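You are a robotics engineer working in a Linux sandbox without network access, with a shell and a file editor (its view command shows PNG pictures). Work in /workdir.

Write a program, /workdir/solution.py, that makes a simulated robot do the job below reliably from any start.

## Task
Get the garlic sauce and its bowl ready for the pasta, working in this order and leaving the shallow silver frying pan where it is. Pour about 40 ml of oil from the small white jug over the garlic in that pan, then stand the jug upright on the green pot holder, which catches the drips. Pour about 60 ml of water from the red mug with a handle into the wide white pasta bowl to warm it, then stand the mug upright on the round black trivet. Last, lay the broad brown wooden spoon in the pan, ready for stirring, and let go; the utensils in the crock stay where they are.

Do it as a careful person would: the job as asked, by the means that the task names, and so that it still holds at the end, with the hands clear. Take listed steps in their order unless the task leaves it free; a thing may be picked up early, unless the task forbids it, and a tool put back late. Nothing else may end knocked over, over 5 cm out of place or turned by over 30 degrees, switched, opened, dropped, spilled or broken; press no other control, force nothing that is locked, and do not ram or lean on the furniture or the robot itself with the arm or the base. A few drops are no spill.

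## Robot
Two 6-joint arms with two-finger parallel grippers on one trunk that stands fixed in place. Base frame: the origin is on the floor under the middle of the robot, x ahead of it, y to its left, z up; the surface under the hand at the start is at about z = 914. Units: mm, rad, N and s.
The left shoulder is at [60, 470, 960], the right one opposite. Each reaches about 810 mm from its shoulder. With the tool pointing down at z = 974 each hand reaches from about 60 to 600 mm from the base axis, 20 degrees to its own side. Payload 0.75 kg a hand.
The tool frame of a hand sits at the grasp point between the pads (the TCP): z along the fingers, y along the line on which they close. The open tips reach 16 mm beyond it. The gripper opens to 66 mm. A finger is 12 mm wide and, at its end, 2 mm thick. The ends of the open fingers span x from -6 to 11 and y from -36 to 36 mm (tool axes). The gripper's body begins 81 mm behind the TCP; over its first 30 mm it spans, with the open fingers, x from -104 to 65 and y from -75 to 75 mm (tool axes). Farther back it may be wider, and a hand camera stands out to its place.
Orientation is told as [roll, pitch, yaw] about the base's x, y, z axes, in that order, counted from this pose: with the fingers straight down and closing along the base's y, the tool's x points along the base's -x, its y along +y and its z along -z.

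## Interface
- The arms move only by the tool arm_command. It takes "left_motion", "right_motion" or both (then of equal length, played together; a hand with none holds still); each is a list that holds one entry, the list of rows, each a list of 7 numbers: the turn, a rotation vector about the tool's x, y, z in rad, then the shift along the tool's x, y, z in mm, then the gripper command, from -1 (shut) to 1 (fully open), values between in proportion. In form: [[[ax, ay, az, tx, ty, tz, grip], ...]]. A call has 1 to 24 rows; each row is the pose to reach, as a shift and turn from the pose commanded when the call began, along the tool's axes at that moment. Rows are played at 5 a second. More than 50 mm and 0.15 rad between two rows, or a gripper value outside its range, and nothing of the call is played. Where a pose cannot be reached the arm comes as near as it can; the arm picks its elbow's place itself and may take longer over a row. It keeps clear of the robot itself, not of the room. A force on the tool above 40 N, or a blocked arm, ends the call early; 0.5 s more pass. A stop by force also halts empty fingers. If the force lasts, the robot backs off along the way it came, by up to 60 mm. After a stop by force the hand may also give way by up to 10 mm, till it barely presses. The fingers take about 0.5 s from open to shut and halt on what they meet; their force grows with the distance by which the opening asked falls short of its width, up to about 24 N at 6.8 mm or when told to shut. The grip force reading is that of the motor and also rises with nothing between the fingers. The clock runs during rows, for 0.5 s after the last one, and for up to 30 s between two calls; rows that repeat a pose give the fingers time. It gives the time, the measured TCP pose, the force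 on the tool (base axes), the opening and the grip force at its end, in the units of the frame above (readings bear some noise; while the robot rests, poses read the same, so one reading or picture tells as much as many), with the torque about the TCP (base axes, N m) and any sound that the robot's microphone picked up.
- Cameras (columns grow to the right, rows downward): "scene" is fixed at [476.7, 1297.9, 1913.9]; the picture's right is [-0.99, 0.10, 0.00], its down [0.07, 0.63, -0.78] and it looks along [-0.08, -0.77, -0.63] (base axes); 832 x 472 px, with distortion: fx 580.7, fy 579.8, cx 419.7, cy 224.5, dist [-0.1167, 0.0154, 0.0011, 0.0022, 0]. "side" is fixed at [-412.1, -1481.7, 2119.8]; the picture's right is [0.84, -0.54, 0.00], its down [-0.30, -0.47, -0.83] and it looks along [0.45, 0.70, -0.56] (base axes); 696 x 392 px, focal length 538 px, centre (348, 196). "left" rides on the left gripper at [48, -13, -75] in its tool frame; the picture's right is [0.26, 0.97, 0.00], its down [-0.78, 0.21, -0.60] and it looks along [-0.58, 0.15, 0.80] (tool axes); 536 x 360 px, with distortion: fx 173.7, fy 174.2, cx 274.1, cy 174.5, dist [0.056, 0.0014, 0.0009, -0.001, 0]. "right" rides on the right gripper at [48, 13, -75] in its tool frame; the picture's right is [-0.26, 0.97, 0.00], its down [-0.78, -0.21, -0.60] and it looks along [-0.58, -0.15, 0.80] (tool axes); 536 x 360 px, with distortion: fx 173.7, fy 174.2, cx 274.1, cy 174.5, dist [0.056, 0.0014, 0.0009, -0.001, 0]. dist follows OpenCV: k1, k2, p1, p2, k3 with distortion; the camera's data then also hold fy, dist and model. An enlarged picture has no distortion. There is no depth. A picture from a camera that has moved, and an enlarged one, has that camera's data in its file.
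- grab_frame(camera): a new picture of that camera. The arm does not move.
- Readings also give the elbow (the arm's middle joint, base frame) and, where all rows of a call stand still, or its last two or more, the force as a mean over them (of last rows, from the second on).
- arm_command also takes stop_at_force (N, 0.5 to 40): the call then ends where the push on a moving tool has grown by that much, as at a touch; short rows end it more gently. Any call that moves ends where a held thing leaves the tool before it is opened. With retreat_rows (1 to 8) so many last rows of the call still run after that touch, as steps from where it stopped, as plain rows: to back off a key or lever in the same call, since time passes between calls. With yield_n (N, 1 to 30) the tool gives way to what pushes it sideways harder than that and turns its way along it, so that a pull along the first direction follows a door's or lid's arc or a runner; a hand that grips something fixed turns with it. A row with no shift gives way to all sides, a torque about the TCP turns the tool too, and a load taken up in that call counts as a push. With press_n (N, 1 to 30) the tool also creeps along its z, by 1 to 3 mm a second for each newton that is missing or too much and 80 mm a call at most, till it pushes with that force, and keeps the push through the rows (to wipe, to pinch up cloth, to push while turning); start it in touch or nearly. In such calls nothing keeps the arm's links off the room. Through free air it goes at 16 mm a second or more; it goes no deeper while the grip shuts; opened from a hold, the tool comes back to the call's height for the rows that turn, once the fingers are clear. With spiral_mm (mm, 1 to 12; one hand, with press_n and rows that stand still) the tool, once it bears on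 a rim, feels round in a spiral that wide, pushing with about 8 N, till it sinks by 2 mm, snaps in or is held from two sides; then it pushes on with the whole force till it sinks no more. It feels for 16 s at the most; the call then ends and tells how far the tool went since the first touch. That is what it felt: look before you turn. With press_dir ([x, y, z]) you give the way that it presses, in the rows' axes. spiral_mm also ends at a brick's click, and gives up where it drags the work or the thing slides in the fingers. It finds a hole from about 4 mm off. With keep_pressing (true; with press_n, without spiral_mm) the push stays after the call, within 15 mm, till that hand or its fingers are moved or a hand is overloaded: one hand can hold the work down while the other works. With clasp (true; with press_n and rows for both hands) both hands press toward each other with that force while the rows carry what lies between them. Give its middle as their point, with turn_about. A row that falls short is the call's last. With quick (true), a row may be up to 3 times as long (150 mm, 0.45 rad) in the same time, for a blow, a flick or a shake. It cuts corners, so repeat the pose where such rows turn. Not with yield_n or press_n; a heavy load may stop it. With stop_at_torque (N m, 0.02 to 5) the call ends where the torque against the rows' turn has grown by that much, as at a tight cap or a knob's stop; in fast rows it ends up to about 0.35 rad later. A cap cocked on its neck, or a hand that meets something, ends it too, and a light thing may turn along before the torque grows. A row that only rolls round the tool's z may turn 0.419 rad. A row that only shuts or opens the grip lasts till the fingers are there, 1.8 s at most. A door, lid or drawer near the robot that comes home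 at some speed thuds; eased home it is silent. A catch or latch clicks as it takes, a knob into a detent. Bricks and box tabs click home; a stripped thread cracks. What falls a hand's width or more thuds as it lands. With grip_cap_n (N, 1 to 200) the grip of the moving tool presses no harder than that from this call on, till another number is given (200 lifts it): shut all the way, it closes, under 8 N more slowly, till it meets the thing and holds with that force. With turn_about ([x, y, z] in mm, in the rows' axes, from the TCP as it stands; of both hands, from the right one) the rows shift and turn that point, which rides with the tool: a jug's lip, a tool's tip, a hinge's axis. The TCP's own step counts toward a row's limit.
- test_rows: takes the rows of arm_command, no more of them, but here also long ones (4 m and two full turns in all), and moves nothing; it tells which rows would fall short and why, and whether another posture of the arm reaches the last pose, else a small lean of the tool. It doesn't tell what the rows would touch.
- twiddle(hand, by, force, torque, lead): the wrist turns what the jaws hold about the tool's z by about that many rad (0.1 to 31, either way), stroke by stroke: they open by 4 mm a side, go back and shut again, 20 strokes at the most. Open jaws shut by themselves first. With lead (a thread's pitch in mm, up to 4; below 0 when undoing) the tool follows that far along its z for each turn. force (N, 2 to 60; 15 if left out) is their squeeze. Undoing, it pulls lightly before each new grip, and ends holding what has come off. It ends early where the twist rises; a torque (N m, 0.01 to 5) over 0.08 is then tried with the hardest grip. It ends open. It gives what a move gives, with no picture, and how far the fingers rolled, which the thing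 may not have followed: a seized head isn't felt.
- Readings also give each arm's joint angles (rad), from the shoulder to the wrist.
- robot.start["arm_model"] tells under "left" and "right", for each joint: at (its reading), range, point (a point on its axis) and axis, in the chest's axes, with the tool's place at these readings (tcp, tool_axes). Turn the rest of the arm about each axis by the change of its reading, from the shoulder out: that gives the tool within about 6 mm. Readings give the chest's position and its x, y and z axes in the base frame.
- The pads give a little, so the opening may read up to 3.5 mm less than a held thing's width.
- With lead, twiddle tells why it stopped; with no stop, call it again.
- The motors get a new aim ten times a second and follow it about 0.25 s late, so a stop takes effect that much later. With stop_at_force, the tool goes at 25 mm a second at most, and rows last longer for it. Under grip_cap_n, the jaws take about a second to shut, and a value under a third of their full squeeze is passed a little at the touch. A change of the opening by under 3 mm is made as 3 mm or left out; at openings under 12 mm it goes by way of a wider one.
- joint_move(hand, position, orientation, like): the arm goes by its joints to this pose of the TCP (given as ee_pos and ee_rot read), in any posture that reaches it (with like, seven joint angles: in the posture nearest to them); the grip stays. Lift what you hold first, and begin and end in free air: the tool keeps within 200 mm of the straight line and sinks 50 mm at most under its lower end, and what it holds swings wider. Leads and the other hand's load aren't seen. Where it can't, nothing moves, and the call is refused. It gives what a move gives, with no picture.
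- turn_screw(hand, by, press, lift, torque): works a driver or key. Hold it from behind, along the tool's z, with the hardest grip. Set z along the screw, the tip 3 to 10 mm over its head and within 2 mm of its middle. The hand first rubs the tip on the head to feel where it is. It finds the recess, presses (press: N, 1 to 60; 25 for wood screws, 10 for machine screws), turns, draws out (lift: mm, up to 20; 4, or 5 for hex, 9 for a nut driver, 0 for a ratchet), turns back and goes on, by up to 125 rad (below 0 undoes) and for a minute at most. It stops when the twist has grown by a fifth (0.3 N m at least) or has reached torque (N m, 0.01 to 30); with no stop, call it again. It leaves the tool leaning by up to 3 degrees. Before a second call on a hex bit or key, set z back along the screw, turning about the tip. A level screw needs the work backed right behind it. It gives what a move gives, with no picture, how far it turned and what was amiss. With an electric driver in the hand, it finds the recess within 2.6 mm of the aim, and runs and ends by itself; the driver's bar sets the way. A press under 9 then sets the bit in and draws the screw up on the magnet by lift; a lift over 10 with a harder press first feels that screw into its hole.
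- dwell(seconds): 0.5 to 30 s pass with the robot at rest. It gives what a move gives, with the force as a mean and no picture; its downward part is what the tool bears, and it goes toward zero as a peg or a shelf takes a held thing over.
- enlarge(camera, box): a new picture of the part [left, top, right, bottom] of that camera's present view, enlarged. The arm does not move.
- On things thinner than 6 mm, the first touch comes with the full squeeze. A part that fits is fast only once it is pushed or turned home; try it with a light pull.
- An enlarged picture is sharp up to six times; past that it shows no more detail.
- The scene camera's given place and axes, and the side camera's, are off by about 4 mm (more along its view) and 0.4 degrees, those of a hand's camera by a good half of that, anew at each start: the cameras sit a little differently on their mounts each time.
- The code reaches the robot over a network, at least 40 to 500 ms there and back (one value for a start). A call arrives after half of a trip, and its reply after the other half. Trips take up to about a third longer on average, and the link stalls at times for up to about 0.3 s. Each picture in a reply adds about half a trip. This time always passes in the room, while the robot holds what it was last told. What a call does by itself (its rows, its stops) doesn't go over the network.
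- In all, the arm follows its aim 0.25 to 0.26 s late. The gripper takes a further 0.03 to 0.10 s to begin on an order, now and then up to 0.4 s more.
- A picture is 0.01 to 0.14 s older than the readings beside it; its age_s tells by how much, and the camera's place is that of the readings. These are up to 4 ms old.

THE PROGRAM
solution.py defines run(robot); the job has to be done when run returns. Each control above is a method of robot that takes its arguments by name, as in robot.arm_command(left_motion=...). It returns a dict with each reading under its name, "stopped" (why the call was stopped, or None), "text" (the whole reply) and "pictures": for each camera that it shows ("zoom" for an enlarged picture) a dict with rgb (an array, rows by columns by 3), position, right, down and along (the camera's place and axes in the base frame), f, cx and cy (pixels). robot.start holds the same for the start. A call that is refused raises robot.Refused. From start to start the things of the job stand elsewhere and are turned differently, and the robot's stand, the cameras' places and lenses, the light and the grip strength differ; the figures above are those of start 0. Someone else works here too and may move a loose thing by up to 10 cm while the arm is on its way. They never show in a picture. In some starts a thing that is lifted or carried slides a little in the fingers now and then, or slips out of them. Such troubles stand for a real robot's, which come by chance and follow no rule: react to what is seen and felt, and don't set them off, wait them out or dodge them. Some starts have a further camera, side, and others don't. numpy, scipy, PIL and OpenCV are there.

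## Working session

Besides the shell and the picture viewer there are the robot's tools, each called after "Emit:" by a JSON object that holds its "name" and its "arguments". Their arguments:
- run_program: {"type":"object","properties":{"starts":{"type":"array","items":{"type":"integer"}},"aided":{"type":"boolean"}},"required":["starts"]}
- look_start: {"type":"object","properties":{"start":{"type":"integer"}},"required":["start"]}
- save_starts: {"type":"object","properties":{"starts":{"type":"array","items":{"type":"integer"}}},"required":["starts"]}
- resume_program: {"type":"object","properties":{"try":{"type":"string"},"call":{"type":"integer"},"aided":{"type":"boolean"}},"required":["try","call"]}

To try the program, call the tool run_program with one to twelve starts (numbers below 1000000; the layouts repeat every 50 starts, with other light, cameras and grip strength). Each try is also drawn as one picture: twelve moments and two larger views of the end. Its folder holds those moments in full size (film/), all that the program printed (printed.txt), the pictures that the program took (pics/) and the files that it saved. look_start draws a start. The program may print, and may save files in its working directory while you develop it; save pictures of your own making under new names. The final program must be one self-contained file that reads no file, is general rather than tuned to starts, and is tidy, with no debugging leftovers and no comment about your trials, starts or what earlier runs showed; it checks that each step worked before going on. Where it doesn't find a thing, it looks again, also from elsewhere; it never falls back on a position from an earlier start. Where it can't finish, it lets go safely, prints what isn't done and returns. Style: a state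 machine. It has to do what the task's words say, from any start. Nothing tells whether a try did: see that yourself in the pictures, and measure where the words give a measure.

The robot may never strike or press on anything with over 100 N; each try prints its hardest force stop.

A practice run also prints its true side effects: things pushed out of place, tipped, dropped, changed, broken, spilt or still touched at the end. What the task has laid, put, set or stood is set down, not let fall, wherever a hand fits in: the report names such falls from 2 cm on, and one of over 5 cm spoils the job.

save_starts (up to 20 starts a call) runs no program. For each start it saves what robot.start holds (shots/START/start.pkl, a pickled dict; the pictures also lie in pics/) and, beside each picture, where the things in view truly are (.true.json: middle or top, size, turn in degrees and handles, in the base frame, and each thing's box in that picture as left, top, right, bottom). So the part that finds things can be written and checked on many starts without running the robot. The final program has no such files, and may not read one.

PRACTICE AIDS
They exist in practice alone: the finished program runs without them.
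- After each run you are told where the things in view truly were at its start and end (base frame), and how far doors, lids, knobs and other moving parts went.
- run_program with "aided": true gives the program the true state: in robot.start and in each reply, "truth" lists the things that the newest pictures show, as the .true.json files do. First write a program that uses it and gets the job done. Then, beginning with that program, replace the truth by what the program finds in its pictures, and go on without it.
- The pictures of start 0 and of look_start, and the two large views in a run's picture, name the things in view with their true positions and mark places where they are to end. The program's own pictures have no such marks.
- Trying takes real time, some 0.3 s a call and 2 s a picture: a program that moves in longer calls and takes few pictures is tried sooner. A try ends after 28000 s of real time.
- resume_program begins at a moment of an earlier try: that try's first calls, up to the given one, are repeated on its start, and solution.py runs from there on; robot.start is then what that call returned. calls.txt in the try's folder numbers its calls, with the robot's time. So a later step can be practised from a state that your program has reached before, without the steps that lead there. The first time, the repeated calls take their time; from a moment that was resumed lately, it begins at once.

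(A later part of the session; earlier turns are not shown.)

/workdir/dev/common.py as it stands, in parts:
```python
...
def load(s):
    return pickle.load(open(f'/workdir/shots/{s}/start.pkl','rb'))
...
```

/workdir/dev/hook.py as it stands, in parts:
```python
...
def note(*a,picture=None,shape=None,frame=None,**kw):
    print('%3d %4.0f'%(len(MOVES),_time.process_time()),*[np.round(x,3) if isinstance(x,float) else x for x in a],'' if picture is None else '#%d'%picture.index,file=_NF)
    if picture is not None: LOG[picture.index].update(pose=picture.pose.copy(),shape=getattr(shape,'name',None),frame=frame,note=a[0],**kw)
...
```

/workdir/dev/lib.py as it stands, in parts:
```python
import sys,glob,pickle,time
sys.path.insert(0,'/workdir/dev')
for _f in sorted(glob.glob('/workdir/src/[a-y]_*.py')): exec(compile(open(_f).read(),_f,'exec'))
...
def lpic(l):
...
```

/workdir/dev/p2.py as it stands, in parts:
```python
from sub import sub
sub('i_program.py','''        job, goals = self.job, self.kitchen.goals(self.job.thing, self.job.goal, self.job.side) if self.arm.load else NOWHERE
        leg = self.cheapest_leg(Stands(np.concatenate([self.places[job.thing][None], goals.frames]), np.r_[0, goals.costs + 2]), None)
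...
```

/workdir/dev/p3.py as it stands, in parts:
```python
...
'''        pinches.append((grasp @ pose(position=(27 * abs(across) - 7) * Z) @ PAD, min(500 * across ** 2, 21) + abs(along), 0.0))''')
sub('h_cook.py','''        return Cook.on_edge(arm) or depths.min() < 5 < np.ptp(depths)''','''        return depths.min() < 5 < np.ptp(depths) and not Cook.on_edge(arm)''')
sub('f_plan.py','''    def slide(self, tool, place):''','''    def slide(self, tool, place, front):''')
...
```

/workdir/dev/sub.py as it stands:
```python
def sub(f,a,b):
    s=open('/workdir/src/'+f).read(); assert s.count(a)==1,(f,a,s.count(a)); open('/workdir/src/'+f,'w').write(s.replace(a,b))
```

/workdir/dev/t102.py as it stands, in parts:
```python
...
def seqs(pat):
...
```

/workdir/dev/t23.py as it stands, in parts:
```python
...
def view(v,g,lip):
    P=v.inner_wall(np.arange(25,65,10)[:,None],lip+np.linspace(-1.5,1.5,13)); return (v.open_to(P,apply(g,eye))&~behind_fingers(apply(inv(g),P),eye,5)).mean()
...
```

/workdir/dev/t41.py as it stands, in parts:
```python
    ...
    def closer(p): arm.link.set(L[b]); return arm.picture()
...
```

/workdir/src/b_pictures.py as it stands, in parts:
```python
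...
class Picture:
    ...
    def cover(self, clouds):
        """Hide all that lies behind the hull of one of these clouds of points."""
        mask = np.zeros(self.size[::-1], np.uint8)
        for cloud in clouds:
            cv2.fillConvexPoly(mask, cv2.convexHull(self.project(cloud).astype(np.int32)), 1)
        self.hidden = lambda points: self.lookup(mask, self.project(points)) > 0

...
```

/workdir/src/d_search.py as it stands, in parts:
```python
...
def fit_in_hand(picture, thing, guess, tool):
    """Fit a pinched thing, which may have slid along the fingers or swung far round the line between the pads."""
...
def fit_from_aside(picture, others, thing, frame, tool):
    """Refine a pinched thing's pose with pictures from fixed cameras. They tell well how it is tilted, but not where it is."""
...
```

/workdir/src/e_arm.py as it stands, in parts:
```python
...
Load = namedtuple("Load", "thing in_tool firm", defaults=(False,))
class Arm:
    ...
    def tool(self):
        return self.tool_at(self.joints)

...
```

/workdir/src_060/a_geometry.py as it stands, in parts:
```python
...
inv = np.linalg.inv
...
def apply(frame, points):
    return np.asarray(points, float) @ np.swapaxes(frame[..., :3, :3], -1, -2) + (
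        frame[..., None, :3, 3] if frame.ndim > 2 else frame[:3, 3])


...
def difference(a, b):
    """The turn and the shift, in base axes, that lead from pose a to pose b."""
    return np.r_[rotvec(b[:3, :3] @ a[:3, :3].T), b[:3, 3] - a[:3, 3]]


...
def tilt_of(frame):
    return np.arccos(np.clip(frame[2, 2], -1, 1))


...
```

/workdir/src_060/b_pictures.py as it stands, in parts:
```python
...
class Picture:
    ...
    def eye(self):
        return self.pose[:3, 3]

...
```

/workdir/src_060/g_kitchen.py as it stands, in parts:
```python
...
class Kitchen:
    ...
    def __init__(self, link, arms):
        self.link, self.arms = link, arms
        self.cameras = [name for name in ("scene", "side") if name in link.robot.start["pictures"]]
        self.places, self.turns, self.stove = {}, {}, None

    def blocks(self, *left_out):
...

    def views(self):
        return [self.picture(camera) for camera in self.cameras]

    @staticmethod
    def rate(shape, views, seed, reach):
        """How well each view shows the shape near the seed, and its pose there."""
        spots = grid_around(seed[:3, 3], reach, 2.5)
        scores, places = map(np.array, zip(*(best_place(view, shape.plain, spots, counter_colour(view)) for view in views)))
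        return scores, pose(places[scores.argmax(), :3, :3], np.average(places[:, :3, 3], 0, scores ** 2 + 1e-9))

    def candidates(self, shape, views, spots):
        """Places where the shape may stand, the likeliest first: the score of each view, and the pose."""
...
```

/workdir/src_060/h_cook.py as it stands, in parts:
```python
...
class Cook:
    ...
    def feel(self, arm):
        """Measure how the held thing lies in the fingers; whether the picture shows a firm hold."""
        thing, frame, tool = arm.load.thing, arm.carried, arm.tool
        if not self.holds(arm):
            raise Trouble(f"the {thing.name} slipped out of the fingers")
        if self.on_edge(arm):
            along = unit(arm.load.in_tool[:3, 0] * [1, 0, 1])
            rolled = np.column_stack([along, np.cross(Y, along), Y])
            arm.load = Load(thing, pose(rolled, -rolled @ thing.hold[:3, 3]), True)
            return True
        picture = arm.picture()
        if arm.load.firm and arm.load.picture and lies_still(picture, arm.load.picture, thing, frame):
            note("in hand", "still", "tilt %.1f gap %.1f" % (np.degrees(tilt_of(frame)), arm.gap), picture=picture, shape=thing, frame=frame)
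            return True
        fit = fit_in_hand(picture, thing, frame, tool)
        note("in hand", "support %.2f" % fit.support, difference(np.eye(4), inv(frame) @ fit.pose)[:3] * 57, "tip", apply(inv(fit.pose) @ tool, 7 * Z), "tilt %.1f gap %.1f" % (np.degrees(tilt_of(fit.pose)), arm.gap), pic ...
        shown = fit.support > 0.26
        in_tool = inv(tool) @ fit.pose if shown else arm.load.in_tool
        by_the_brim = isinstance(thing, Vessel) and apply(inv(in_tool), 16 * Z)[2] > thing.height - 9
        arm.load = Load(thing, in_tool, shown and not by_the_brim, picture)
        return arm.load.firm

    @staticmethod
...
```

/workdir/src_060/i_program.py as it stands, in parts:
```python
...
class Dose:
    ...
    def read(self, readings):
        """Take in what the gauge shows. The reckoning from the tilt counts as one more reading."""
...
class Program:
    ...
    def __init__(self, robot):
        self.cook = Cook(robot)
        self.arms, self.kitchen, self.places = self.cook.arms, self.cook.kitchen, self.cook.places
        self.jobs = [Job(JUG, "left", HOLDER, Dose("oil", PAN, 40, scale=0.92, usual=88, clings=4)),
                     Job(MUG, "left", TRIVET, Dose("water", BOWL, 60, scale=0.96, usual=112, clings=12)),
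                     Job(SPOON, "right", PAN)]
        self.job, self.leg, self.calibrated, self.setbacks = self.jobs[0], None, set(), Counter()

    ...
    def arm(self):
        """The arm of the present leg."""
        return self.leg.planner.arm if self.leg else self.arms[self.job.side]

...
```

```bash
cd /workdir/dev; cat > /tmp/ed2.py <<'EOF'
import sys; sys.path.insert(0,'/workdir/dev')
from sub import sub
sub('g_kitchen.py','''        self.places, self.turns, self.stove = {}, {}, None
''','''        self.places, self.turns, self.last_views, self.stove = {}, {}, [], None
''')
sub('g_kitchen.py','''    def views(self):
        return [self.picture(camera) for camera in self.cameras]
''','''    def views(self):
        self.last_views = [self.picture(camera) for camera in self.cameras]
        return self.last_views

    def close_ups(self, points):
        """Enlarged pictures around these points from the fixed cameras, with nothing masked out."""
        pictures = [view.closer(points) for view in self.last_views]
        for picture in pictures:
            picture.cover([])
        return pictures
''')
s=open('/workdir/src/h_cook.py').read()
a=s.index('        picture = arm.picture()\n        if arm.load.firm and arm.load.picture'); b=s.index('        return arm.load.firm\n')
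new='''        picture = arm.picture()
        fit = fit_in_hand(picture, thing, frame, tool)
        shown, by_the_brim = fit.support > 0.26, False
        frame = fit.pose if shown else frame
        if shown and isinstance(thing, Vessel):
            frame = fit_from_aside(picture, self.kitchen.close_ups(apply(frame, thing.hull)), thing, frame, tool)
            by_the_brim = apply(inv(frame) @ tool, 16 * Z)[2] > thing.height - 9
        note("in hand", "support %.2f" % fit.support, difference(np.eye(4), inv(arm.carried) @ frame)[:3] * 57, difference(fit.pose, frame)[:3] * 57, "tip", apply(inv(frame) @ tool, 7 * Z), "tilt %.1f gap %.1f" % (np.degrees(tilt_of(frame)), arm.gap), picture=picture, shape=thing, frame=frame)
        arm.load = Load(thing, inv(tool) @ frame, shown and not by_the_brim)
'''
open('/workdir/src/h_cook.py','w').write(s[:a]+new+s[b:])
sub('h_cook.py','self.kitchen.close_ups(apply(frame, thing.hull))','self.kitchen.close_ups(apply(frame, 1.2 * thing.hull - 0.2 * thing.middle))')
sub('i_program.py','scale=0.96, usual=112, clings=12','scale=0.96, usual=105, clings=6')
sub('i_program.py','scale=0.92, usual=88, clings=4','scale=0.92, usual=88, clings=3')
EOF
python3 /tmp/ed2.py; cat > t106.py <<'EOF'
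from t102 import *
out=[]
for n,V,s in [x for x in seqs('060*') if x[1].name=='mug'][:2]:
    T=None; txt=''; t0=time.process_time()
    for e in s:
        hp=lpic(e['hand']); tool=hp.tool
        F=e['hand']['frame'] if T is None else fit_in_hand(hp,V,tool@T,tool).pose
        F=fit_from_aside(hp,[lpic(l) for l in e['fixed']],V,F,tool)
        T=inv(tool)@F; txt+=' %s'%np.degrees(T[:2,2]).round(1)
    print(n,txt,(time.process_time()-t0)/len(s))
EOF
export OMP_NUM_THREADS=1; python3 t106.py; ./mk.sh none.py
```

```text
060_start121  [24.1  0.4] [22.3 -0.4] [19.9 -0. ] [19.7  0.3] [16.7  2.4] [16.6  2.1] [18.4  2.3] [17.3  3.1] [16.5  3.2] [16.5  3. ] [15.2  5.2] [16.8  3.3] [16.6  3.1] [16.1  3.3] [14.4  3.3] [16.2  3.3] [16.2  2.4] [16.9  2.4] [17.3  3.7] 1.2428811821578947
060_start127  [30.9  3.2] [23.7 -3.5] [20.5 -3. ] [18.2 -0.8] [18.4 -0.4] [18.2 -0. ] [18.4 -0.3] [18.   0.5] [17.9  0.7] [17.8  0.9] [17.7 -0.1] [17.8  0.2] [17.5 -0. ] [17.4  0.9] [17.2  0.9] [16.8  0.9] [16.9 -0. ] [17.4  0.2] [18.   0.5] 1.0943331155263158
```

Emit:
{"name": "run_program", "arguments": {"starts": [138,127,174,175,152,180,189,184]}}

```text
start 138: the program did not end by itself; ended at 120 s after 69 calls; force stops 0; side effects: milk jug tipped; milk jug is still touched; picture: runs/061_start138/film.png
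truly, at the start (base frame, mm): milk jug middle [356.0, 138.0, 964.0], turned 172.0 degrees; frying pan middle [429.0, -192.0, 978.0], turned -118.0 degrees; pot holder middle [410.0, 330.0, 920.0], turned -90.0 degrees; mug middle [564.0, 157.0, 961.0], turned 137.0 degrees; pasta bowl middle [421.0, 582.0, 936.0], turned 107.0 degrees; trivet middle [610.0, 330.0, 923.0], turned -90.0 degrees; wooden spoon middle [588.0, -494.0, 943.0], turned -90.0 degrees; burner grate middle [472.0, -538.0, 922.0], turned -90.0 degrees; front right burner knob middle [303.0, -519.0, 838.0], turned to 0.0 degrees (shut 0.0, open 165.0); back right burner knob middle [303.0, -619.0, 838.0], turned to 0.0 degrees (shut 0.0, open 165.0); oven knob middle [303.0, -317.0, 838.0], turned to 0.0 degrees (shut 0.0, open 265.0); stock pot lid middle [699.0, -538.0, 1094.0], turned 0.0 degrees; back left burner knob middle [303.0, -15.0, 838.0], turned to 0.0 degrees (shut 0.0, open 165.0); stock pot middle [699.0, -538.0, 1003.0], turned 0.0 degrees; burner grate middle [472.0, -100.0, 922.0], turned -90.0 degrees
truly, at the end (base frame, mm): milk jug middle [480.0, -69.0, 1048.0], turned -67.0 degrees; frying pan middle [429.0, -192.0, 978.0], turned -118.0 degrees; pot holder middle [410.0, 330.0, 920.0], turned -90.0 degrees; mug middle [564.0, 157.0, 961.0], turned 137.0 degrees; pasta bowl middle [421.0, 582.0, 936.0], turned 107.0 degrees; trivet middle [610.0, 330.0, 923.0], turned -90.0 degrees; wooden spoon middle [588.0, -494.0, 943.0], turned -90.0 degrees; burner grate middle [472.0, -100.0, 922.0], turned -90.0 degrees; cast iron griddle middle [699.0, -48.0, 1027.0], turned 120.0 degrees; saucepan middle [684.0, -175.0, 993.0], turned -115.0 degrees; burner grate middle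 [696.0, -100.0, 922.0], turned 90.0 degrees; back left burner knob middle [303.0, -15.0, 838.0], turned to 0.0 degrees (shut 0.0, open 165.0); garlic dish middle [720.0, 150.0, 937.0], turned -90.0 degrees; spoon rest middle [711.0, -348.0, 930.0], turned -1.0 degrees; pepper mill middle [820.0, 150.0, 1004.0], turned -90.0 degrees; back right burner knob middle [303.0, -619.0, 838.0], turned to 0.0 degrees (shut 0.0, open 165.0)
truly, parts that move: front right burner knob turns from 0 (shut) to 165 (open) degrees: 0 at the start, 0 to 0 on the way, 0 at the end; back right burner knob turns from 0 (shut) to 165 (open) degrees: 0 at the start, 0 to 0 on the way, 0 at the end; oven knob turns from 0 (shut) to 265 (open) degrees: 0 at the start, 0 to 0 on the way, 0 at the end; back left burner knob turns from 0 (shut) to 165 (open) degrees: 0 at the start, 0 to 0 on the way, 0 at the end; front left burner knob turns from 0 (shut) to 165 (open) degrees: 0 at the start, 0 to 0 on the way, 0 at the end; top drawer slides from 0 (shut) to 575 (open) mm: 0 at the start, 0 to 0 on the way, 0 at the end

start 127: the program did not end by itself; ended at 112 s after 75 calls; force stops 0; side effects: milk jug tipped; milk jug is still touched; milk jug does not stay where it was left; picture: runs/061_start127/film.png
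truly, at the start (base frame, mm): milk jug middle [400.0, 148.0, 964.0], turned -12.0 degrees; frying pan middle [429.0, -192.0, 978.0], turned -118.0 degrees; pot holder middle [384.0, 326.0, 920.0], turned 1.0 degrees; mug middle [554.0, 161.0, 961.0], turned -97.0 degrees; pasta bowl middle [420.0, 614.0, 936.0], turned -83.0 degrees; trivet middle [610.0, 330.0, 923.0], turned -90.0 degrees; wooden spoon middle [588.0, -494.0, 943.0], turned -90.0 degrees; burner grate middle [472.0, -538.0, 922.0], turned -90.0 degrees; front right burner knob middle [303.0, -519.0, 838.0], turned to 0.0 degrees (shut 0.0, open 165.0); back right burner knob middle [303.0, -619.0, 838.0], turned to 0.0 degrees (shut 0.0, open 165.0); oven knob middle [303.0, -317.0, 838.0], turned to 0.0 degrees (shut 0.0, open 265.0); back left burner knob middle [303.0, -15.0, 838.0], turned to 0.0 degrees (shut 0.0, open 165.0); stock pot lid middle [699.0, -538.0, 1094.0], turned 0.0 degrees; burner grate middle [472.0, -100.0, 922.0], turned -90.0 degrees; stock pot middle [699.0, -538.0, 1003.0], turned 0.0 degrees
truly, at the end (base frame, mm): milk jug middle [478.0, -63.0, 1053.0], turned -54.0 degrees; frying pan middle [429.0, -192.0, 978.0], turned -118.0 degrees; pot holder middle [384.0, 326.0, 920.0], turned 1.0 degrees; mug middle [554.0, 161.0, 961.0], turned -97.0 degrees; pasta bowl middle [420.0, 614.0, 936.0], turned -83.0 degrees; trivet middle [610.0, 330.0, 923.0], turned -90.0 degrees; wooden spoon middle [588.0, -494.0, 943.0], turned -90.0 degrees; burner grate middle [472.0, -100.0, 922.0], turned -90.0 degrees; cast iron griddle middle [699.0, -48.0, 1027.0], turned 120.0 degrees; saucepan middle [684.0, -175.0, 993.0], turned -115.0 degrees; burner grate middle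 [696.0, -100.0, 922.0], turned 90.0 degrees; garlic dish middle [720.0, 150.0, 937.0], turned -90.0 degrees; oven knob middle [303.0, -317.0, 838.0], turned to 0.0 degrees (shut 0.0, open 265.0); spoon rest middle [711.0, -348.0, 930.0], turned -1.0 degrees; pepper mill middle [820.0, 150.0, 1004.0], turned -90.0 degrees
truly, parts that move: front right burner knob turns from 0 (shut) to 165 (open) degrees: 0 at the start, 0 to 0 on the way, 0 at the end; back right burner knob turns from 0 (shut) to 165 (open) degrees: 0 at the start, 0 to 0 on the way, 0 at the end; oven knob turns from 0 (shut) to 265 (open) degrees: 0 at the start, 0 to 0 on the way, 0 at the end; back left burner knob turns from 0 (shut) to 165 (open) degrees: 0 at the start, 0 to 0 on the way, 0 at the end; front left burner knob turns from 0 (shut) to 165 (open) degrees: 0 at the start, 0 to 0 on the way, 0 at the end

start 174: the program did not end by itself; ended at 548 s after 379 calls; force stops 0; side effects: mug tipped; mug is still touched; picture: runs/061_start174/film.png
truly, at the start (base frame, mm): milk jug middle [377.0, 7.0, 964.0], turned -92.0 degrees; frying pan middle [479.0, -342.0, 978.0], turned -118.0 degrees; pot holder middle [460.0, 180.0, 920.0], turned -90.0 degrees; mug middle [584.0, 18.0, 961.0], turned -1.0 degrees; pasta bowl middle [468.0, 450.0, 936.0], turned 2.0 degrees; trivet middle [660.0, 180.0, 923.0], turned -90.0 degrees; wooden spoon middle [638.0, -645.0, 943.0], turned -90.0 degrees; back left burner knob middle [353.0, -165.0, 838.0], turned to 0.0 degrees (shut 0.0, open 165.0); front left burner knob middle [353.0, -265.0, 838.0], turned to 0.0 degrees (shut 0.0, open 165.0); burner grate middle [522.0, -250.0, 922.0], turned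 -90.0 degrees
truly, at the end (base frame, mm): milk jug middle [470.0, 182.0, 974.0], turned 16.0 degrees; frying pan middle [479.0, -342.0, 978.0], turned -118.0 degrees; pot holder middle [461.0, 177.0, 920.0], turned -90.0 degrees; mug middle [464.0, 491.0, 1029.0], turned 35.0 degrees; pasta bowl middle [468.0, 450.0, 936.0], turned 2.0 degrees; trivet middle [660.0, 180.0, 923.0], turned -90.0 degrees; wooden spoon middle [638.0, -645.0, 943.0], turned -90.0 degrees; chopping board middle [747.0, 510.0, 920.0], turned -87.0 degrees; lemon middle [760.0, 610.0, 954.0], turned -60.0 degrees; garlic bulb middle [795.0, 500.0, 952.0], turned -90.0 degrees; fettuccine nest middle [803.0, 275.0, 937.0], turned 10.0 degrees; top drawer middle [652.0, 221.0, 785.0], slid to 0.0 (shut 0.0, open 575.0); front right burner knob middle [352.0, -669.0, 838.0], turned to 0.0 degrees (shut 0.0, open 165.0); back right burner knob middle [352.0, -769.0, 838.0], turned to 0.0 degrees (shut 0.0, open 165.0)
truly, parts that move: back left burner knob turns from 0 (shut) to 165 (open) degrees: 0 at the start, 0 to 0 on the way, 0 at the end; front left burner knob turns from 0 (shut) to 165 (open) degrees: 0 at the start, 0 to 0 on the way, 0 at the end; oven knob turns from 0 (shut) to 265 (open) degrees: 0 at the start, 0 to 0 on the way, 0 at the end; front right burner knob turns from 0 (shut) to 165 (open) degrees: 0 at the start, 0 to 0 on the way, 0 at the end; back right burner knob turns from 0 (shut) to 165 (open) degrees: 0 at the start, 0 to 0 on the way, 0 at the end; top drawer slides from 0 (shut) to 575 (open) mm: 0 at the start, 0 to 0 on the way, 0 at the end; second drawer slides from 0 (shut) to 575 (open) mm: 0 at the start, 0 to 0 on the way, 0 at the end

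start 175: the program did not end by itself; ended at 79 s after 36 calls; force stops 0; side effects: none; picture: runs/061_start175/film.png
truly, at the start (base frame, mm): milk jug middle [381.0, 53.0, 964.0], turned 16.0 degrees; frying pan middle [429.0, -292.0, 978.0], turned -118.0 degrees; pot holder middle [410.0, 230.0, 920.0], turned -90.0 degrees; mug middle [554.0, 77.0, 961.0], turned 1.0 degrees; pasta bowl middle [413.0, 499.0, 936.0], turned -109.0 degrees; trivet middle [610.0, 230.0, 923.0], turned -90.0 degrees; wooden spoon middle [588.0, -595.0, 943.0], turned -90.0 degrees; burner grate middle [472.0, -200.0, 922.0], turned -90.0 degrees; back left burner knob middle [303.0, -115.0, 838.0], turned to 0.0 degrees (shut 0.0, open 165.0); front left burner knob middle [303.0, -215.0, 838.0], turned to 0.0 degrees (shut 0.0, open 165.0)
truly, at the end (base frame, mm): milk jug middle [381.0, 53.0, 964.0], turned 16.0 degrees; frying pan middle [429.0, -292.0, 978.0], turned -118.0 degrees; pot holder middle [410.0, 230.0, 920.0], turned -90.0 degrees; mug middle [554.0, 77.0, 961.0], turned 1.0 degrees; pasta bowl middle [413.0, 499.0, 936.0], turned -109.0 degrees; trivet middle [610.0, 230.0, 923.0], turned -90.0 degrees; wooden spoon middle [588.0, -595.0, 943.0], turned -90.0 degrees; back left burner knob middle [303.0, -115.0, 838.0], turned to 0.0 degrees (shut 0.0, open 165.0); burner grate middle [472.0, -200.0, 922.0], turned -90.0 degrees; back right burner knob middle [302.0, -719.0, 838.0], turned to 0.0 degrees (shut 0.0, open 165.0); front right burner knob middle [302.0, -619.0, 838.0], turned to 0.0 degrees (shut 0.0, open 165.0); front left burner knob middle [303.0, -215.0, 838.0], turned to 0.0 degrees (shut 0.0, open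 165.0); garlic dish middle [720.0, 50.0, 937.0], turned -90.0 degrees
truly, parts that move: back left burner knob turns from 0 (shut) to 165 (open) degrees: 0 at the start, 0 to 0 on the way, 0 at the end; front left burner knob turns from 0 (shut) to 165 (open) degrees: 0 at the start, 0 to 0 on the way, 0 at the end; front right burner knob turns from 0 (shut) to 165 (open) degrees: 0 at the start, 0 to 0 on the way, 0 at the end; oven knob turns from 0 (shut) to 265 (open) degrees: 0 at the start, 0 to 0 on the way, 0 at the end; back right burner knob turns from 0 (shut) to 165 (open) degrees: 0 at the start, 0 to 0 on the way, 0 at the end

start 152: the program ran to its end; ended at 1124 s after 588 calls; force stops 0; side effects: none; picture: runs/061_start152/film.png
truly, at the start (base frame, mm): milk jug middle [548.0, 123.0, 964.0], turned 178.0 degrees; frying pan middle [579.0, -242.0, 978.0], turned -118.0 degrees; pot holder middle [560.0, 280.0, 920.0], turned -90.0 degrees; mug middle [711.0, 120.0, 961.0], turned 13.0 degrees; pasta bowl middle [559.0, 560.0, 936.0], turned -108.0 degrees; trivet middle [760.0, 280.0, 923.0], turned -90.0 degrees; wooden spoon middle [738.0, -544.0, 943.0], turned -90.0 degrees; front right burner knob middle [453.0, -569.0, 838.0], turned to 0.0 degrees (shut 0.0, open 165.0); oven knob middle [453.0, -367.0, 838.0], turned to 0.0 degrees (shut 0.0, open 265.0); back right burner knob middle [453.0, -669.0, 838.0], turned to 0.0 degrees (shut 0.0, open 165.0); burner grate middle [622.0, -588.0, 922.0], turned -90.0 degrees; back left burner knob middle [453.0, -65.0, 838.0], turned to 0.0 degrees (shut 0.0, open 165.0)
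truly, at the end (base frame, mm): milk jug middle [542.0, 287.0, 974.0], turned 120.0 degrees; frying pan middle [579.0, -242.0, 978.0], turned -118.0 degrees; pot holder middle [562.0, 279.0, 920.0], turned -90.0 degrees; mug middle [721.0, 297.0, 979.0], turned 134.0 degrees; pasta bowl middle [559.0, 560.0, 936.0], turned -108.0 degrees; trivet middle [760.0, 280.0, 923.0], turned -90.0 degrees; wooden spoon middle [731.0, -547.0, 941.0], turned -85.0 degrees
truly, parts that move: front right burner knob turns from 0 (shut) to 165 (open) degrees: 0 at the start, 0 to 0 on the way, 0 at the end; oven knob turns from 0 (shut) to 265 (open) degrees: 0 at the start, 0 to 0 on the way, 0 at the end; back right burner knob turns from 0 (shut) to 165 (open) degrees: 0 at the start, 0 to 0 on the way, 0 at the end; back left burner knob turns from 0 (shut) to 165 (open) degrees: 0 at the start, 0 to 0 on the way, 0 at the end; front left burner knob turns from 0 (shut) to 165 (open) degrees: 0 at the start, 0 to 0 on the way, 0 at the end; top drawer slides from 0 (shut) to 575 (open) mm: 0 at the start, 0 to 0 on the way, 0 at the end; second drawer slides from 0 (shut) to 575 (open) mm: 0 at the start, 0 to 0 on the way, 0 at the end; hood light knob turns from 0 (shut) to 90 (open) degrees: 90 at the start, 90 to 90 on the way, 90 at the end
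TAKE: the fingers did not get round the spoon
Not done: the spoon is not known to rest on the pan.

start 180: the program did not end by itself; ended at 263 s after 134 calls; force stops 0; side effects: milk jug tipped; milk jug is still touched; picture: runs/061_start180/film.png
truly, at the start (base frame, mm): milk jug middle [460.0, 78.0, 964.0], turned 178.0 degrees; frying pan middle [529.0, -292.0, 978.0], turned -118.0 degrees; pot holder middle [510.0, 230.0, 920.0], turned -90.0 degrees; mug middle [656.0, 61.0, 961.0], turned -80.0 degrees; pasta bowl middle [538.0, 500.0, 936.0], turned -170.0 degrees; trivet middle [710.0, 230.0, 923.0], turned -90.0 degrees; wooden spoon middle [688.0, -594.0, 943.0], turned -90.0 degrees; oven knob middle [403.0, -417.0, 838.0], turned to 0.0 degrees (shut 0.0, open 265.0); front right burner knob middle [403.0, -619.0, 838.0], turned to 0.0 degrees (shut 0.0, open 165.0); burner grate middle [572.0, -638.0, 922.0], turned -90.0 degrees; back right burner knob middle [403.0, -719.0, 838.0], turned to 0.0 degrees (shut 0.0, open 165.0); front left burner knob middle [403.0, -215.0, 838.0], turned to 0.0 degrees (shut 0.0, open 165.0); burner grate middle [572.0, -200.0, 922.0], turned -90.0 degrees
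truly, at the end (base frame, mm): milk jug middle [605.0, -138.0, 1063.0], turned 110.0 degrees; frying pan middle [529.0, -292.0, 978.0], turned -118.0 degrees; pot holder middle [510.0, 230.0, 920.0], turned -90.0 degrees; mug middle [656.0, 61.0, 961.0], turned -80.0 degrees; pasta bowl middle [538.0, 500.0, 936.0], turned -170.0 degrees; trivet middle [710.0, 230.0, 923.0], turned -90.0 degrees; wooden spoon middle [688.0, -594.0, 943.0], turned -90.0 degrees; burner grate middle [572.0, -200.0, 922.0], turned -90.0 degrees; cast iron griddle middle [799.0, -148.0, 1027.0], turned 120.0 degrees; saucepan middle [784.0, -275.0, 993.0], turned -115.0 degrees; burner grate middle [796.0, -200.0, 922.0], turned 90.0 degrees; garlic dish middle [820.0, 50.0, 937.0], turned -90.0 degrees; spoon rest middle [811.0, -448.0, 930.0], turned -1.0 degrees; pepper mill middle [920.0, 50.0, 1004.0], turned -90.0 degrees
truly, parts that move: oven knob turns from 0 (shut) to 265 (open) degrees: 0 at the start, 0 to 0 on the way, 0 at the end; front right burner knob turns from 0 (shut) to 165 (open) degrees: 0 at the start, 0 to 0 on the way, 0 at the end; back right burner knob turns from 0 (shut) to 165 (open) degrees: 0 at the start, 0 to 0 on the way, 0 at the end; front left burner knob turns from 0 (shut) to 165 (open) degrees: 0 at the start, 0 to 0 on the way, 0 at the end; back left burner knob turns from 0 (shut) to 165 (open) degrees: 0 at the start, 0 to 0 on the way, 0 at the end; top drawer slides from 0 (shut) to 575 (open) mm: 0 at the start, 0 to 0 on the way, 0 at the end

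start 189: the program did not end by itself; ended at 305 s after 141 calls; force stops 0; side effects: milk jug tipped; milk jug is still touched; picture: runs/061_start189/film.png
truly, at the start (base frame, mm): milk jug middle [463.0, 138.0, 964.0], turned 9.0 degrees; frying pan middle [479.0, -192.0, 978.0], turned -118.0 degrees; pot holder middle [460.0, 330.0, 920.0], turned -90.0 degrees; mug middle [609.0, 161.0, 961.0], turned -102.0 degrees; pasta bowl middle [497.0, 656.0, 936.0], turned -84.0 degrees; trivet middle [660.0, 330.0, 923.0], turned -90.0 degrees; wooden spoon middle [638.0, -494.0, 943.0], turned -90.0 degrees; burner grate middle [522.0, -538.0, 922.0], turned -90.0 degrees; front right burner knob middle [353.0, -519.0, 838.0], turned to 0.0 degrees (shut 0.0, open 165.0); back right burner knob middle [353.0, -619.0, 838.0], turned to 0.0 degrees (shut 0.0, open 165.0); oven knob middle [353.0, -317.0, 838.0], turned to 0.0 degrees (shut 0.0, open 265.0); back left burner knob middle [353.0, -15.0, 838.0], turned to 0.0 degrees (shut 0.0, open 165.0); front left burner knob middle [353.0, -115.0, 838.0], turned to 0.0 degrees (shut 0.0, open 165.0); burner grate middle [522.0, -100.0, 922.0], turned -90.0 degrees
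truly, at the end (base frame, mm): milk jug middle [543.0, -42.0, 1058.0], turned 92.0 degrees; frying pan middle [479.0, -192.0, 978.0], turned -118.0 degrees; pot holder middle [460.0, 330.0, 920.0], turned -90.0 degrees; mug middle [609.0, 161.0, 961.0], turned -102.0 degrees; pasta bowl middle [497.0, 656.0, 936.0], turned -84.0 degrees; trivet middle [660.0, 330.0, 923.0], turned -90.0 degrees; wooden spoon middle [638.0, -494.0, 943.0], turned -90.0 degrees; burner grate middle [522.0, -100.0, 922.0], turned -90.0 degrees; cast iron griddle middle [749.0, -48.0, 1027.0], turned 120.0 degrees; saucepan middle [734.0, -175.0, 993.0], turned -115.0 degrees; burner grate middle [746.0, -100.0, 922.0], turned 90.0 degrees; front left burner knob middle [353.0, -115.0, 838.0], turned to 0.0 degrees (shut 0.0, open 165.0); back left burner knob middle [353.0, -15.0, 838.0], turned to 0.0 degrees (shut 0.0, open 165.0); garlic dish middle [770.0, 150.0, 937.0], turned -90.0 degrees; spoon rest middle [761.0, -348.0, 930.0], turned -1.0 degrees; oven knob middle [353.0, -317.0, 838.0], turned to 0.0 degrees (shut 0.0, open 265.0)
truly, parts that move: front right burner knob turns from 0 (shut) to 165 (open) degrees: 0 at the start, 0 to 0 on the way, 0 at the end; back right burner knob turns from 0 (shut) to 165 (open) degrees: 0 at the start, 0 to 0 on the way, 0 at the end; oven knob turns from 0 (shut) to 265 (open) degrees: 0 at the start, 0 to 0 on the way, 0 at the end; back left burner knob turns from 0 (shut) to 165 (open) degrees: 0 at the start, 0 to 0 on the way, 0 at the end; front left burner knob turns from 0 (shut) to 165 (open) degrees: 0 at the start, 0 to 0 on the way, 0 at the end; top drawer slides from 0 (shut) to 575 (open) mm: 0 at the start, 0 to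 0 on the way, 0 at the end

start 184: the program did not end by itself; ended at 152 s after 84 calls; force stops 0; side effects: milk jug tipped; milk jug is still touched; picture: runs/061_start184/film.png
truly, at the start (base frame, mm): milk jug middle [406.0, 217.0, 964.0], turned 17.0 degrees; frying pan middle [479.0, -142.0, 978.0], turned -118.0 degrees; pot holder middle [460.0, 380.0, 920.0], turned -90.0 degrees; mug middle [654.0, 204.0, 961.0], turned 174.0 degrees; pasta bowl middle [475.0, 640.0, 936.0], turned 161.0 degrees; trivet middle [660.0, 380.0, 923.0], turned -90.0 degrees; wooden spoon middle [638.0, -444.0, 943.0], turned -90.0 degrees; burner grate middle [522.0, -488.0, 922.0], turned -90.0 degrees; front right burner knob middle [353.0, -469.0, 838.0], turned to 0.0 degrees (shut 0.0, open 165.0); back right burner knob middle [353.0, -569.0, 838.0], turned to 0.0 degrees (shut 0.0, open 165.0); oven knob middle [353.0, -267.0, 838.0], turned to 0.0 degrees (shut 0.0, open 265.0); back left burner knob middle [353.0, 35.0, 838.0], turned to 0.0 degrees (shut 0.0, open 165.0); burner grate middle [522.0, -50.0, 922.0], turned -90.0 degrees
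truly, at the end (base frame, mm): milk jug middle [545.0, -27.0, 1079.0], turned -75.0 degrees; frying pan middle [479.0, -142.0, 978.0], turned -118.0 degrees; pot holder middle [460.0, 380.0, 920.0], turned -90.0 degrees; mug middle [654.0, 204.0, 961.0], turned 174.0 degrees; pasta bowl middle [475.0, 640.0, 936.0], turned 161.0 degrees; trivet middle [660.0, 380.0, 923.0], turned -90.0 degrees; wooden spoon middle [638.0, -444.0, 943.0], turned -90.0 degrees; burner grate middle [522.0, -50.0, 922.0], turned -90.0 degrees; cast iron griddle middle [749.0, 2.0, 1027.0], turned 120.0 degrees; saucepan middle [734.0, -125.0, 993.0], turned -115.0 degrees; burner grate middle [746.0, -50.0, 922.0], turned 90.0 degrees; garlic dish middle [770.0, 200.0, 937.0], turned -90.0 degrees; spoon rest middle [761.0, -298.0, 930.0], turned -1.0 degrees; pepper mill middle [870.0, 200.0, 1004.0], turned -90.0 degrees
truly, parts that move: front right burner knob turns from 0 (shut) to 165 (open) degrees: 0 at the start, 0 to 0 on the way, 0 at the end; back right burner knob turns from 0 (shut) to 165 (open) degrees: 0 at the start, 0 to 0 on the way, 0 at the end; oven knob turns from 0 (shut) to 265 (open) degrees: 0 at the start, 0 to 0 on the way, 0 at the end; back left burner knob turns from 0 (shut) to 165 (open) degrees: 0 at the start, 0 to 0 on the way, 0 at the end; front left burner knob turns from 0 (shut) to 165 (open) degrees: 0 at the start, 0 to 0 on the way, 0 at the end; top drawer slides from 0 (shut) to 575 (open) mm: 0 at the start, 0 to 0 on the way, 0 at the end
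```

```bash
cd /workdir/runs; for d in 061_start*; do echo == $d; ls $d | tr '\n' ' '; echo; tail -3 $d/printed.txt | cut -c1-200; tail -2 $d/notes.txt | cut -c1-200; tail -2 $d/calls.txt | cut -c1-200; done; free -m; nproc; ps aux --sort=-rss | head -5 | cut -c1-150
```

```text
== 061_start127
calls.txt film film.png notes.txt pics printed.txt solution.py 
 35   30 in hand support 0.45 [-0.02 -0.34  0.65] [-0.14  0.01  0.05] tip [23.36 14.68 80.08] tilt 34.4 gap 4.2 #32
 35   30 gauge 55 0.601 91.0 0.386 #35
74 111.7 s enlarge
75 111.8 s enlarge
== 061_start138
calls.txt film film.png notes.txt pics printed.txt solution.py 
 30   31 in hand support 0.44 [-0.57  0.44 -0.61] [ 0.45 -0.47 -0.46] tip [16.83 21.42 79.75] tilt 33.7 gap 4.3 #31
 30   31 gauge 55 0.588 87.0 0.323 #34
68 119.0 s enlarge
69 119.4 s enlarge
== 061_start152
calls.txt film film.png log.pkl moves.pkl notes.txt pics printed.txt solution.py 
TAKE: the fingers did not get round the spoon
Not done: the spoon is not known to rest on the pan.
296  272 look spoon support 0.62 shift [-0.07  4.56 -1.35 -0.31  3.56 -0.98] #288
296  272 STATE GIVE_UP spoon 
587 1121.9 s joint_move
588 1123.8 s joint_move
== 061_start174
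calls.txt film film.png notes.txt pics printed.txt solution.py 
169  145 moved? bowl 0.824 [0.53 0.12 0.18] [-3.63 -2.17] 
171  147 in hand support 0.38 [-3.59  0.45  1.86] [-1.03 -1.47 -0.91] tip [11.13 34.95 82.31] tilt 63.7 gap 5.2 #204
378 545.3 s enlarge
379 548.3 s arm_command
== 061_start175
calls.txt film film.png notes.txt pics printed.txt solution.py 
 17   30 plan -0.5 0 inf None 
 17   30 STATE APPROACH jug 
35 79.2 s joint_move
36 79.2 s enlarge
== 061_start180
calls.txt film film.png notes.txt pics printed.txt solution.py 
 66   81 DOSE [86.5 88.5 84.5] 0.0 3 
 66   81 STATE POUR jug 
133 262.2 s grab_frame
134 262.7 s grab_frame
== 061_start184
calls.txt film film.png notes.txt pics printed.txt solution.py 
 30   33 in hand support 0.39 [-0.27  0.64  0.02] [-0.81 -0.36  0.54] tip [17.73 21.52 79.06] tilt 70.4 gap 4.0 #46
 31   35 in hand support 0.42 [ 0.27 -0.37  0.16] [ 0.47 -0.18  0.12] tip [18.03 21.68 78.74] tilt 74.2 gap 4.0 #49
83 146.9 s enlarge
84 151.8 s dwell
== 061_start189
calls.txt film film.png notes.txt pics printed.txt solution.py 
 65   76 PEAK 77.414 77.599 0.622 
 65   76 STATE GAUGE jug 
140 304.2 s arm_command
141 304.8 s grab_frame
               total        used        free      shared  buff/cache   available
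Mem:            3984         368        3451          13         403        3616
Swap:              0           0           0
2
USER       PID %CPU %MEM    VSZ   RSS TTY      STAT START   TIME COMMAND
root         1  0.3  0.3  68364 16044 ?        S<Ll 04:57   3:40 /process_api --firecracker-init --addr 0.0.0.0:2024 --max-ws-buffer-size 32768 --bloc
agent     4877  0.0  0.1   7112  4236 ?        R    20:47   0:00 ps aux --sort=-rss
agent      443  0.0  0.0   6080  3344 ?        Ss   04:57   0:01 bash /dev/fd/3
```

```bash
cd /workdir; grep -n "kind" src/*.py | cut -c1-190; cd runs/061_start152; grep -e STATE -e plan -e slide -e depths notes.txt | cut -c1-140 | awk '{printf "%s | ", $0}' | sed 's/STATE //g; s/  */ /g' | cut -c1-5000; echo; python3 - <<'EOF'
import pickle
M=pickle.load(open('moves.pkl','rb'))
print([(i,int(m['read']['t'])) for i,m in enumerate(M)][::15])
EOF
```

```text
src/b_pictures.py:3:ANY, RED = 0, 1    # kinds of edge: any change of colour, or red on the inner side
src/b_pictures.py:4:Outline = namedtuple("Outline", "points tangents outward kinds")
src/b_pictures.py:5:Edges = namedtuple("Edges", "picture pixels normals kinds slopes")
src/b_pictures.py:13:def outline_of(points, tangents, outward, kind=ANY, keep=None):
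src/b_pictures.py:14:    parts = (points, unit(tangents), np.broadcast_to(outward, points.shape), np.full(len(points), kind))
src/b_pictures.py:20:    return Outline(apply(frame, outline.points), outline.tangents @ rotation, outline.outward @ rotation, outline.kinds)
src/b_pictures.py:79:        """Strength (0 to 1) of the edges within `slack` pixels, by kind and direction."""
src/b_pictures.py:103:    def edge_strength(self, pixels, normals, kinds, slack):
src/b_pictures.py:106:        return self.edge_map(slack)[kinds * self.DIRECTIONS + direction, index[..., 1], index[..., 0]] / 255
src/b_pictures.py:108:    def nearest_edges(self, pixels, normals, kinds, span):
src/b_pictures.py:112:        strength = np.where(kinds[:, None] == RED, np.maximum(-slopes[..., 1], 0) / 2, norm(slopes, axis=2))
src/b_pictures.py:134:    return Edges(picture, pixels, normals, outline.kinds, slopes)
src/b_pictures.py:155:        return view.picture.edge_strength(view.pixels + np.tensordot(steps, view.slopes, (-1, -1)), view.normals, view.kinds, slack)
src/b_pictures.py:175:        offsets, weights = np.hstack([view.picture.nearest_edges(view.pixels, view.normals, view.kinds, span) for view in views])
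src/c_shapes.py:20:    def __init__(self, name, profile, wall, floor, spout, handle, section, most_lean, marks, kind, wet, looks):
src/c_shapes.py:22:        self.name, self.wall, self.floor, self.spout, self.section, self.kind = name, wall, floor, spout, section, kind
src/c_shapes.py:100:            sides.append(outline_of(line, tangents, polar(1, angles), self.kind, (abs(cosine) < 1) & round_there & spaced))
src/c_shapes.py:102:        sides.append(outline_of(polar(self.profile(1.5), angles, 1.5), polar(1, angles + np.pi / 2), polar(1, angles), self.kind))
src/c_shapes.py:104:            sides.append(outline_of(*tube(self.handle, eye, *self.section), self.kind))
src/c_shapes.py:111:        outer = outline_of(line + side * self.wall / 2, tangents, side, self.kind, nearness < 0.1)
src/c_shapes.py:112:        if self.kind == RED:
src/c_shapes.py:194:             most_lean=0.3, marks=(55, 70, 84), kind=ANY, wet=lambda light, red, yellow: 0.5 + 0.5 * ramp(light - yellow / 2, 0, 0.1),
src/c_shapes.py:200:             most_lean=0.6, marks=(42, 52, 62), kind=RED, wet=lambda light, red, yellow: 0.3 + 0.7 * ramp(red, 0, 0.04),
src/d_search.py:49:        strength = picture.edge_strength(pixels, normals, outline.kinds, slack)
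src/d_search.py:123:        scores.append((picture.edge_strength(*picture.normals(outline), outline.kinds, 4) - 0.15).sum())
 0 0 CALIBRATE jug | 17 4 SURVEY jug | 17 16 PLAN jug | 17 17 plan 1 0 inf None | 17 18 plan 0.5 0 inf None | 17 20 plan 0 0 inf None | 17 23 plan 1 1 29.892 left az 51 lean 0.45 sight 9.0 place [ 95. 0. 833.] | 17 25 plan 0.5 1 29.084 left az 51 lean 0.45 sight 9.0 place [ 95. 0. 833.] | 17 28 plan 0 1 28.409 left az 51 lean 0.45 sight 9.0 place [ 95. 0. 833.] | 17 29 plan -0.5 0 inf None | 17 32 plan -0.5 1 27.543 left az 51 lean 0.45 sight 9.0 place [ 95. 0. 833.] | 17 32 APPROACH jug | 19 32 TAKE jug | 32 36 PLAN jug | 32 36 plan 1 0 inf None | 32 36 plan 0.5 0 inf None | 32 36 plan 0 0 inf None | 32 38 plan 1 1 24.687 left az 49 lean 0.45 sight 9.0 place [ 95. 0. 833.] | 32 40 plan 0.5 1 24.37 left az 49 lean 0.45 sight 9.0 place [ 95. 0. 833.] | 32 43 plan 0 1 24.07 left az 49 lean 0.45 sight 9.0 place [ 95. 0. 833.] | 32 43 plan -0.5 0 inf None | 32 45 plan -0.5 1 23.579 left az 49 lean 0.45 sight 9.0 place [ 95. 0. 833.] | 32 45 CARRY jug | 35 50 PLACE jug | 45 52 SURVEY jug | 49 55 PLAN jug | 49 56 plan 1 0 inf None | 49 57 plan 0.5 0 inf None | 49 58 plan 0 0 inf None | 49 60 plan 1 1 20.274 right az -66 lean 0.31 sight 2.8 lip -142 head -144 spot [ 603. -168. 997.] rise 80 pull 210 place [ 95. 0. 833 | 49 62 plan 0.5 1 19.841 right az -66 lean 0.31 sight 2.8 lip -142 head -144 spot [ 603. -168. 997.] rise 80 pull 210 place [ 95. 0. 8 | 49 64 plan 0 1 19.515 right az -51 lean 0.31 sight 2.7 lip -148 head -144 spot [ 625. -156. 997.] rise 50 pull 210 place [ 95. 0. 833 | 49 65 plan -0.5 0 inf None | 49 67 plan -0.5 1 19.05 right az -51 lean 0.31 sight 2.7 lip -157 head -144 spot [ 625. -156. 997.] rise 50 pull 210 place [ 95. 0. 8 | 49 67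 APPROACH jug | 53 68 TAKE jug | 61 71 PLAN jug | 61 71 plan 1 0 inf None | 61 71 plan 0.5 0 inf None | 61 71 plan 0 0 inf None | 61 72 plan 1 1 20.164 right az -65 lean 0.30 sight 3.3 lip -144 head -144 spot [ 603. -168. 997.] rise 80 pull 210 place [ 95. 0. 833 | 61 74 plan 0.5 1 19.708 right az -65 lean 0.30 sight 3.3 lip -144 head -144 spot [ 625. -156. 997.] rise 80 pull 210 place [ 95. 0. 8 | 61 75 plan 0 1 19.333 right az -65 lean 0.30 sight 3.3 lip -144 head -144 spot [ 625. -156. 997.] rise 80 pull 210 place [ 95. 0. 833 | 61 75 plan -0.5 0 inf None | 61 77 plan -0.5 1 18.958 right az -65 lean 0.30 sight 3.3 lip -144 head -144 spot [ 625. -156. 997.] rise 80 pull 210 place [ 95. 0. | 61 77 CARRY jug | 63 80 GAUGE jug | 66 85 POUR jug | 69 90 GAUGE jug | 73 104 PLAN jug | 73 104 plan 1 0 inf None | 73 104 plan 0.5 0 inf None | 73 104 plan 0 0 inf None | 73 105 plan 1 1 13.1 right az -66 lean 0.28 sight 3.4 place [ 95. 0. 833.] | 73 106 plan 0.5 1 12.985 right az -66 lean 0.28 sight 3.4 place [ 95. 0. 833.] | 73 106 plan -0.5 0 inf None | 73 106 CARRY jug | 75 110 PLACE jug | 84 112 SURVEY jug | 88 115 PLAN jug | 88 116 plan 1 0 8.125 left az -51 lean 0.31 sight 5.1 place [547. 276. 926.] | 88 116 plan 0.5 0 7.985 left az 51 lean 0.31 sight 9.0 place [547. 276. 926.] | 88 116 APPROACH jug | 92 117 TAKE jug | 100 121 PLAN jug | 100 121 plan 1 0 7.654 left az -51 lean 0.30 sight 7.2 place [547. 276. 926.] | 100 121 plan 0.5 0 7.654 left az -51 lean 0.30 sight 7.2 place [547. 276. 926.] | 100 121 plan 0 0 7.513 left az -51 lean 0.30 sight 7.2 place [547. 276. 926.] | 100 121 CARRY jug | 103 125 PLACE jug | 112 127 SURVEY jug | 114 131 PLAN mug | 114 132 plan 1 0 inf None | 114 132 plan 0.5 0 inf None | 114 132 plan 0 0 inf None | 114 134 plan 1 1 inf None | 114 135 plan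 0.5 1 inf None | 114 138 plan 0 1 inf None | 114 138 plan -0.5 0 inf None | 114 141 plan -0.5 1 inf None | 114 142 plan 1 0 inf None | 114 142 plan 0.5 0 inf None | 114 142 plan 0 0 9.294 left az 63 lean 0.90 sight 9.0 place [693. 114. 914.] | 114 143 plan 1 1 inf None | 114 145 plan 0.5 1 inf None | 114 145 plan -0.5 0 8.694 left az 63 lean 0.90 sight 9.0 place [693. 114. 914.] | 114 145 APPROACH mug | 116 145 TAKE mug | 131 149 slide [-128.98 -16.29 0. ] | 136 149 SURVEY mug | 138 154 PLAN mug | 138 154 plan 1 0 inf None | 138 155 plan 0.5 0 inf None | 138 155 plan 0 0 inf None | 138 156 plan 1 1 17.8 left az 64 lean 0.60 sight 0.0 lip -180 head -60 spot [568. 542. 978.] rise 20 pull 0 place [ 95. 0. 833.] | 138 158 plan 0.5 1 16.85 left az 64 lean 0.60 sight 0.0 lip -180 head -60 spot [568. 542. 978.] rise 20 pull 0 place [ 95. 0. 833.] | 138 159 plan 0 1 15.678 left az 64 lean 0.60 sight 0.0 lip -180 head -60 spot [568. 542. 978.] rise 20 pull 0 place [ 95. 0. 833.] | 138 159 plan -0.5 0 inf None | 138 159 APPROACH mug | 140 160 TAKE mug | 152 164 PLAN mug | 152 164 plan 1 0 inf None | 152 164 plan 0.5 0 inf None | 152 164 plan 0 0 inf None | 152 166 plan 1 1 16.118 left az 64 lean 0.58 sight 0.0 lip -180 head -60 spot [568. 542. 978.] rise 20 pull 0 place [ 95. 0. 833.] | 152 167 plan 0.5 1 15.488 left az 64 lean 0.58 sight 0.0 lip -180 head -60 spot [568. 542. 978.] rise 20 pull 0 place [ 95. 0. 833. | 152 169 plan 0 1 14.667 left az 64 lean 0.58 sight 0.0 lip -180 head -60 spot [568. 542.

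[(0, 1), (15, 56), (30, 123), (45, 183), (60, 233), (75, 357), (90, 393), (105, 446), (120, 498), (135, 541), (150, 585), (165, 686), (180, 759), (195, 808), (210, 850), (225, 890), (240, 949), (255, 1008), (270, 1061), (285, 1084)]
```

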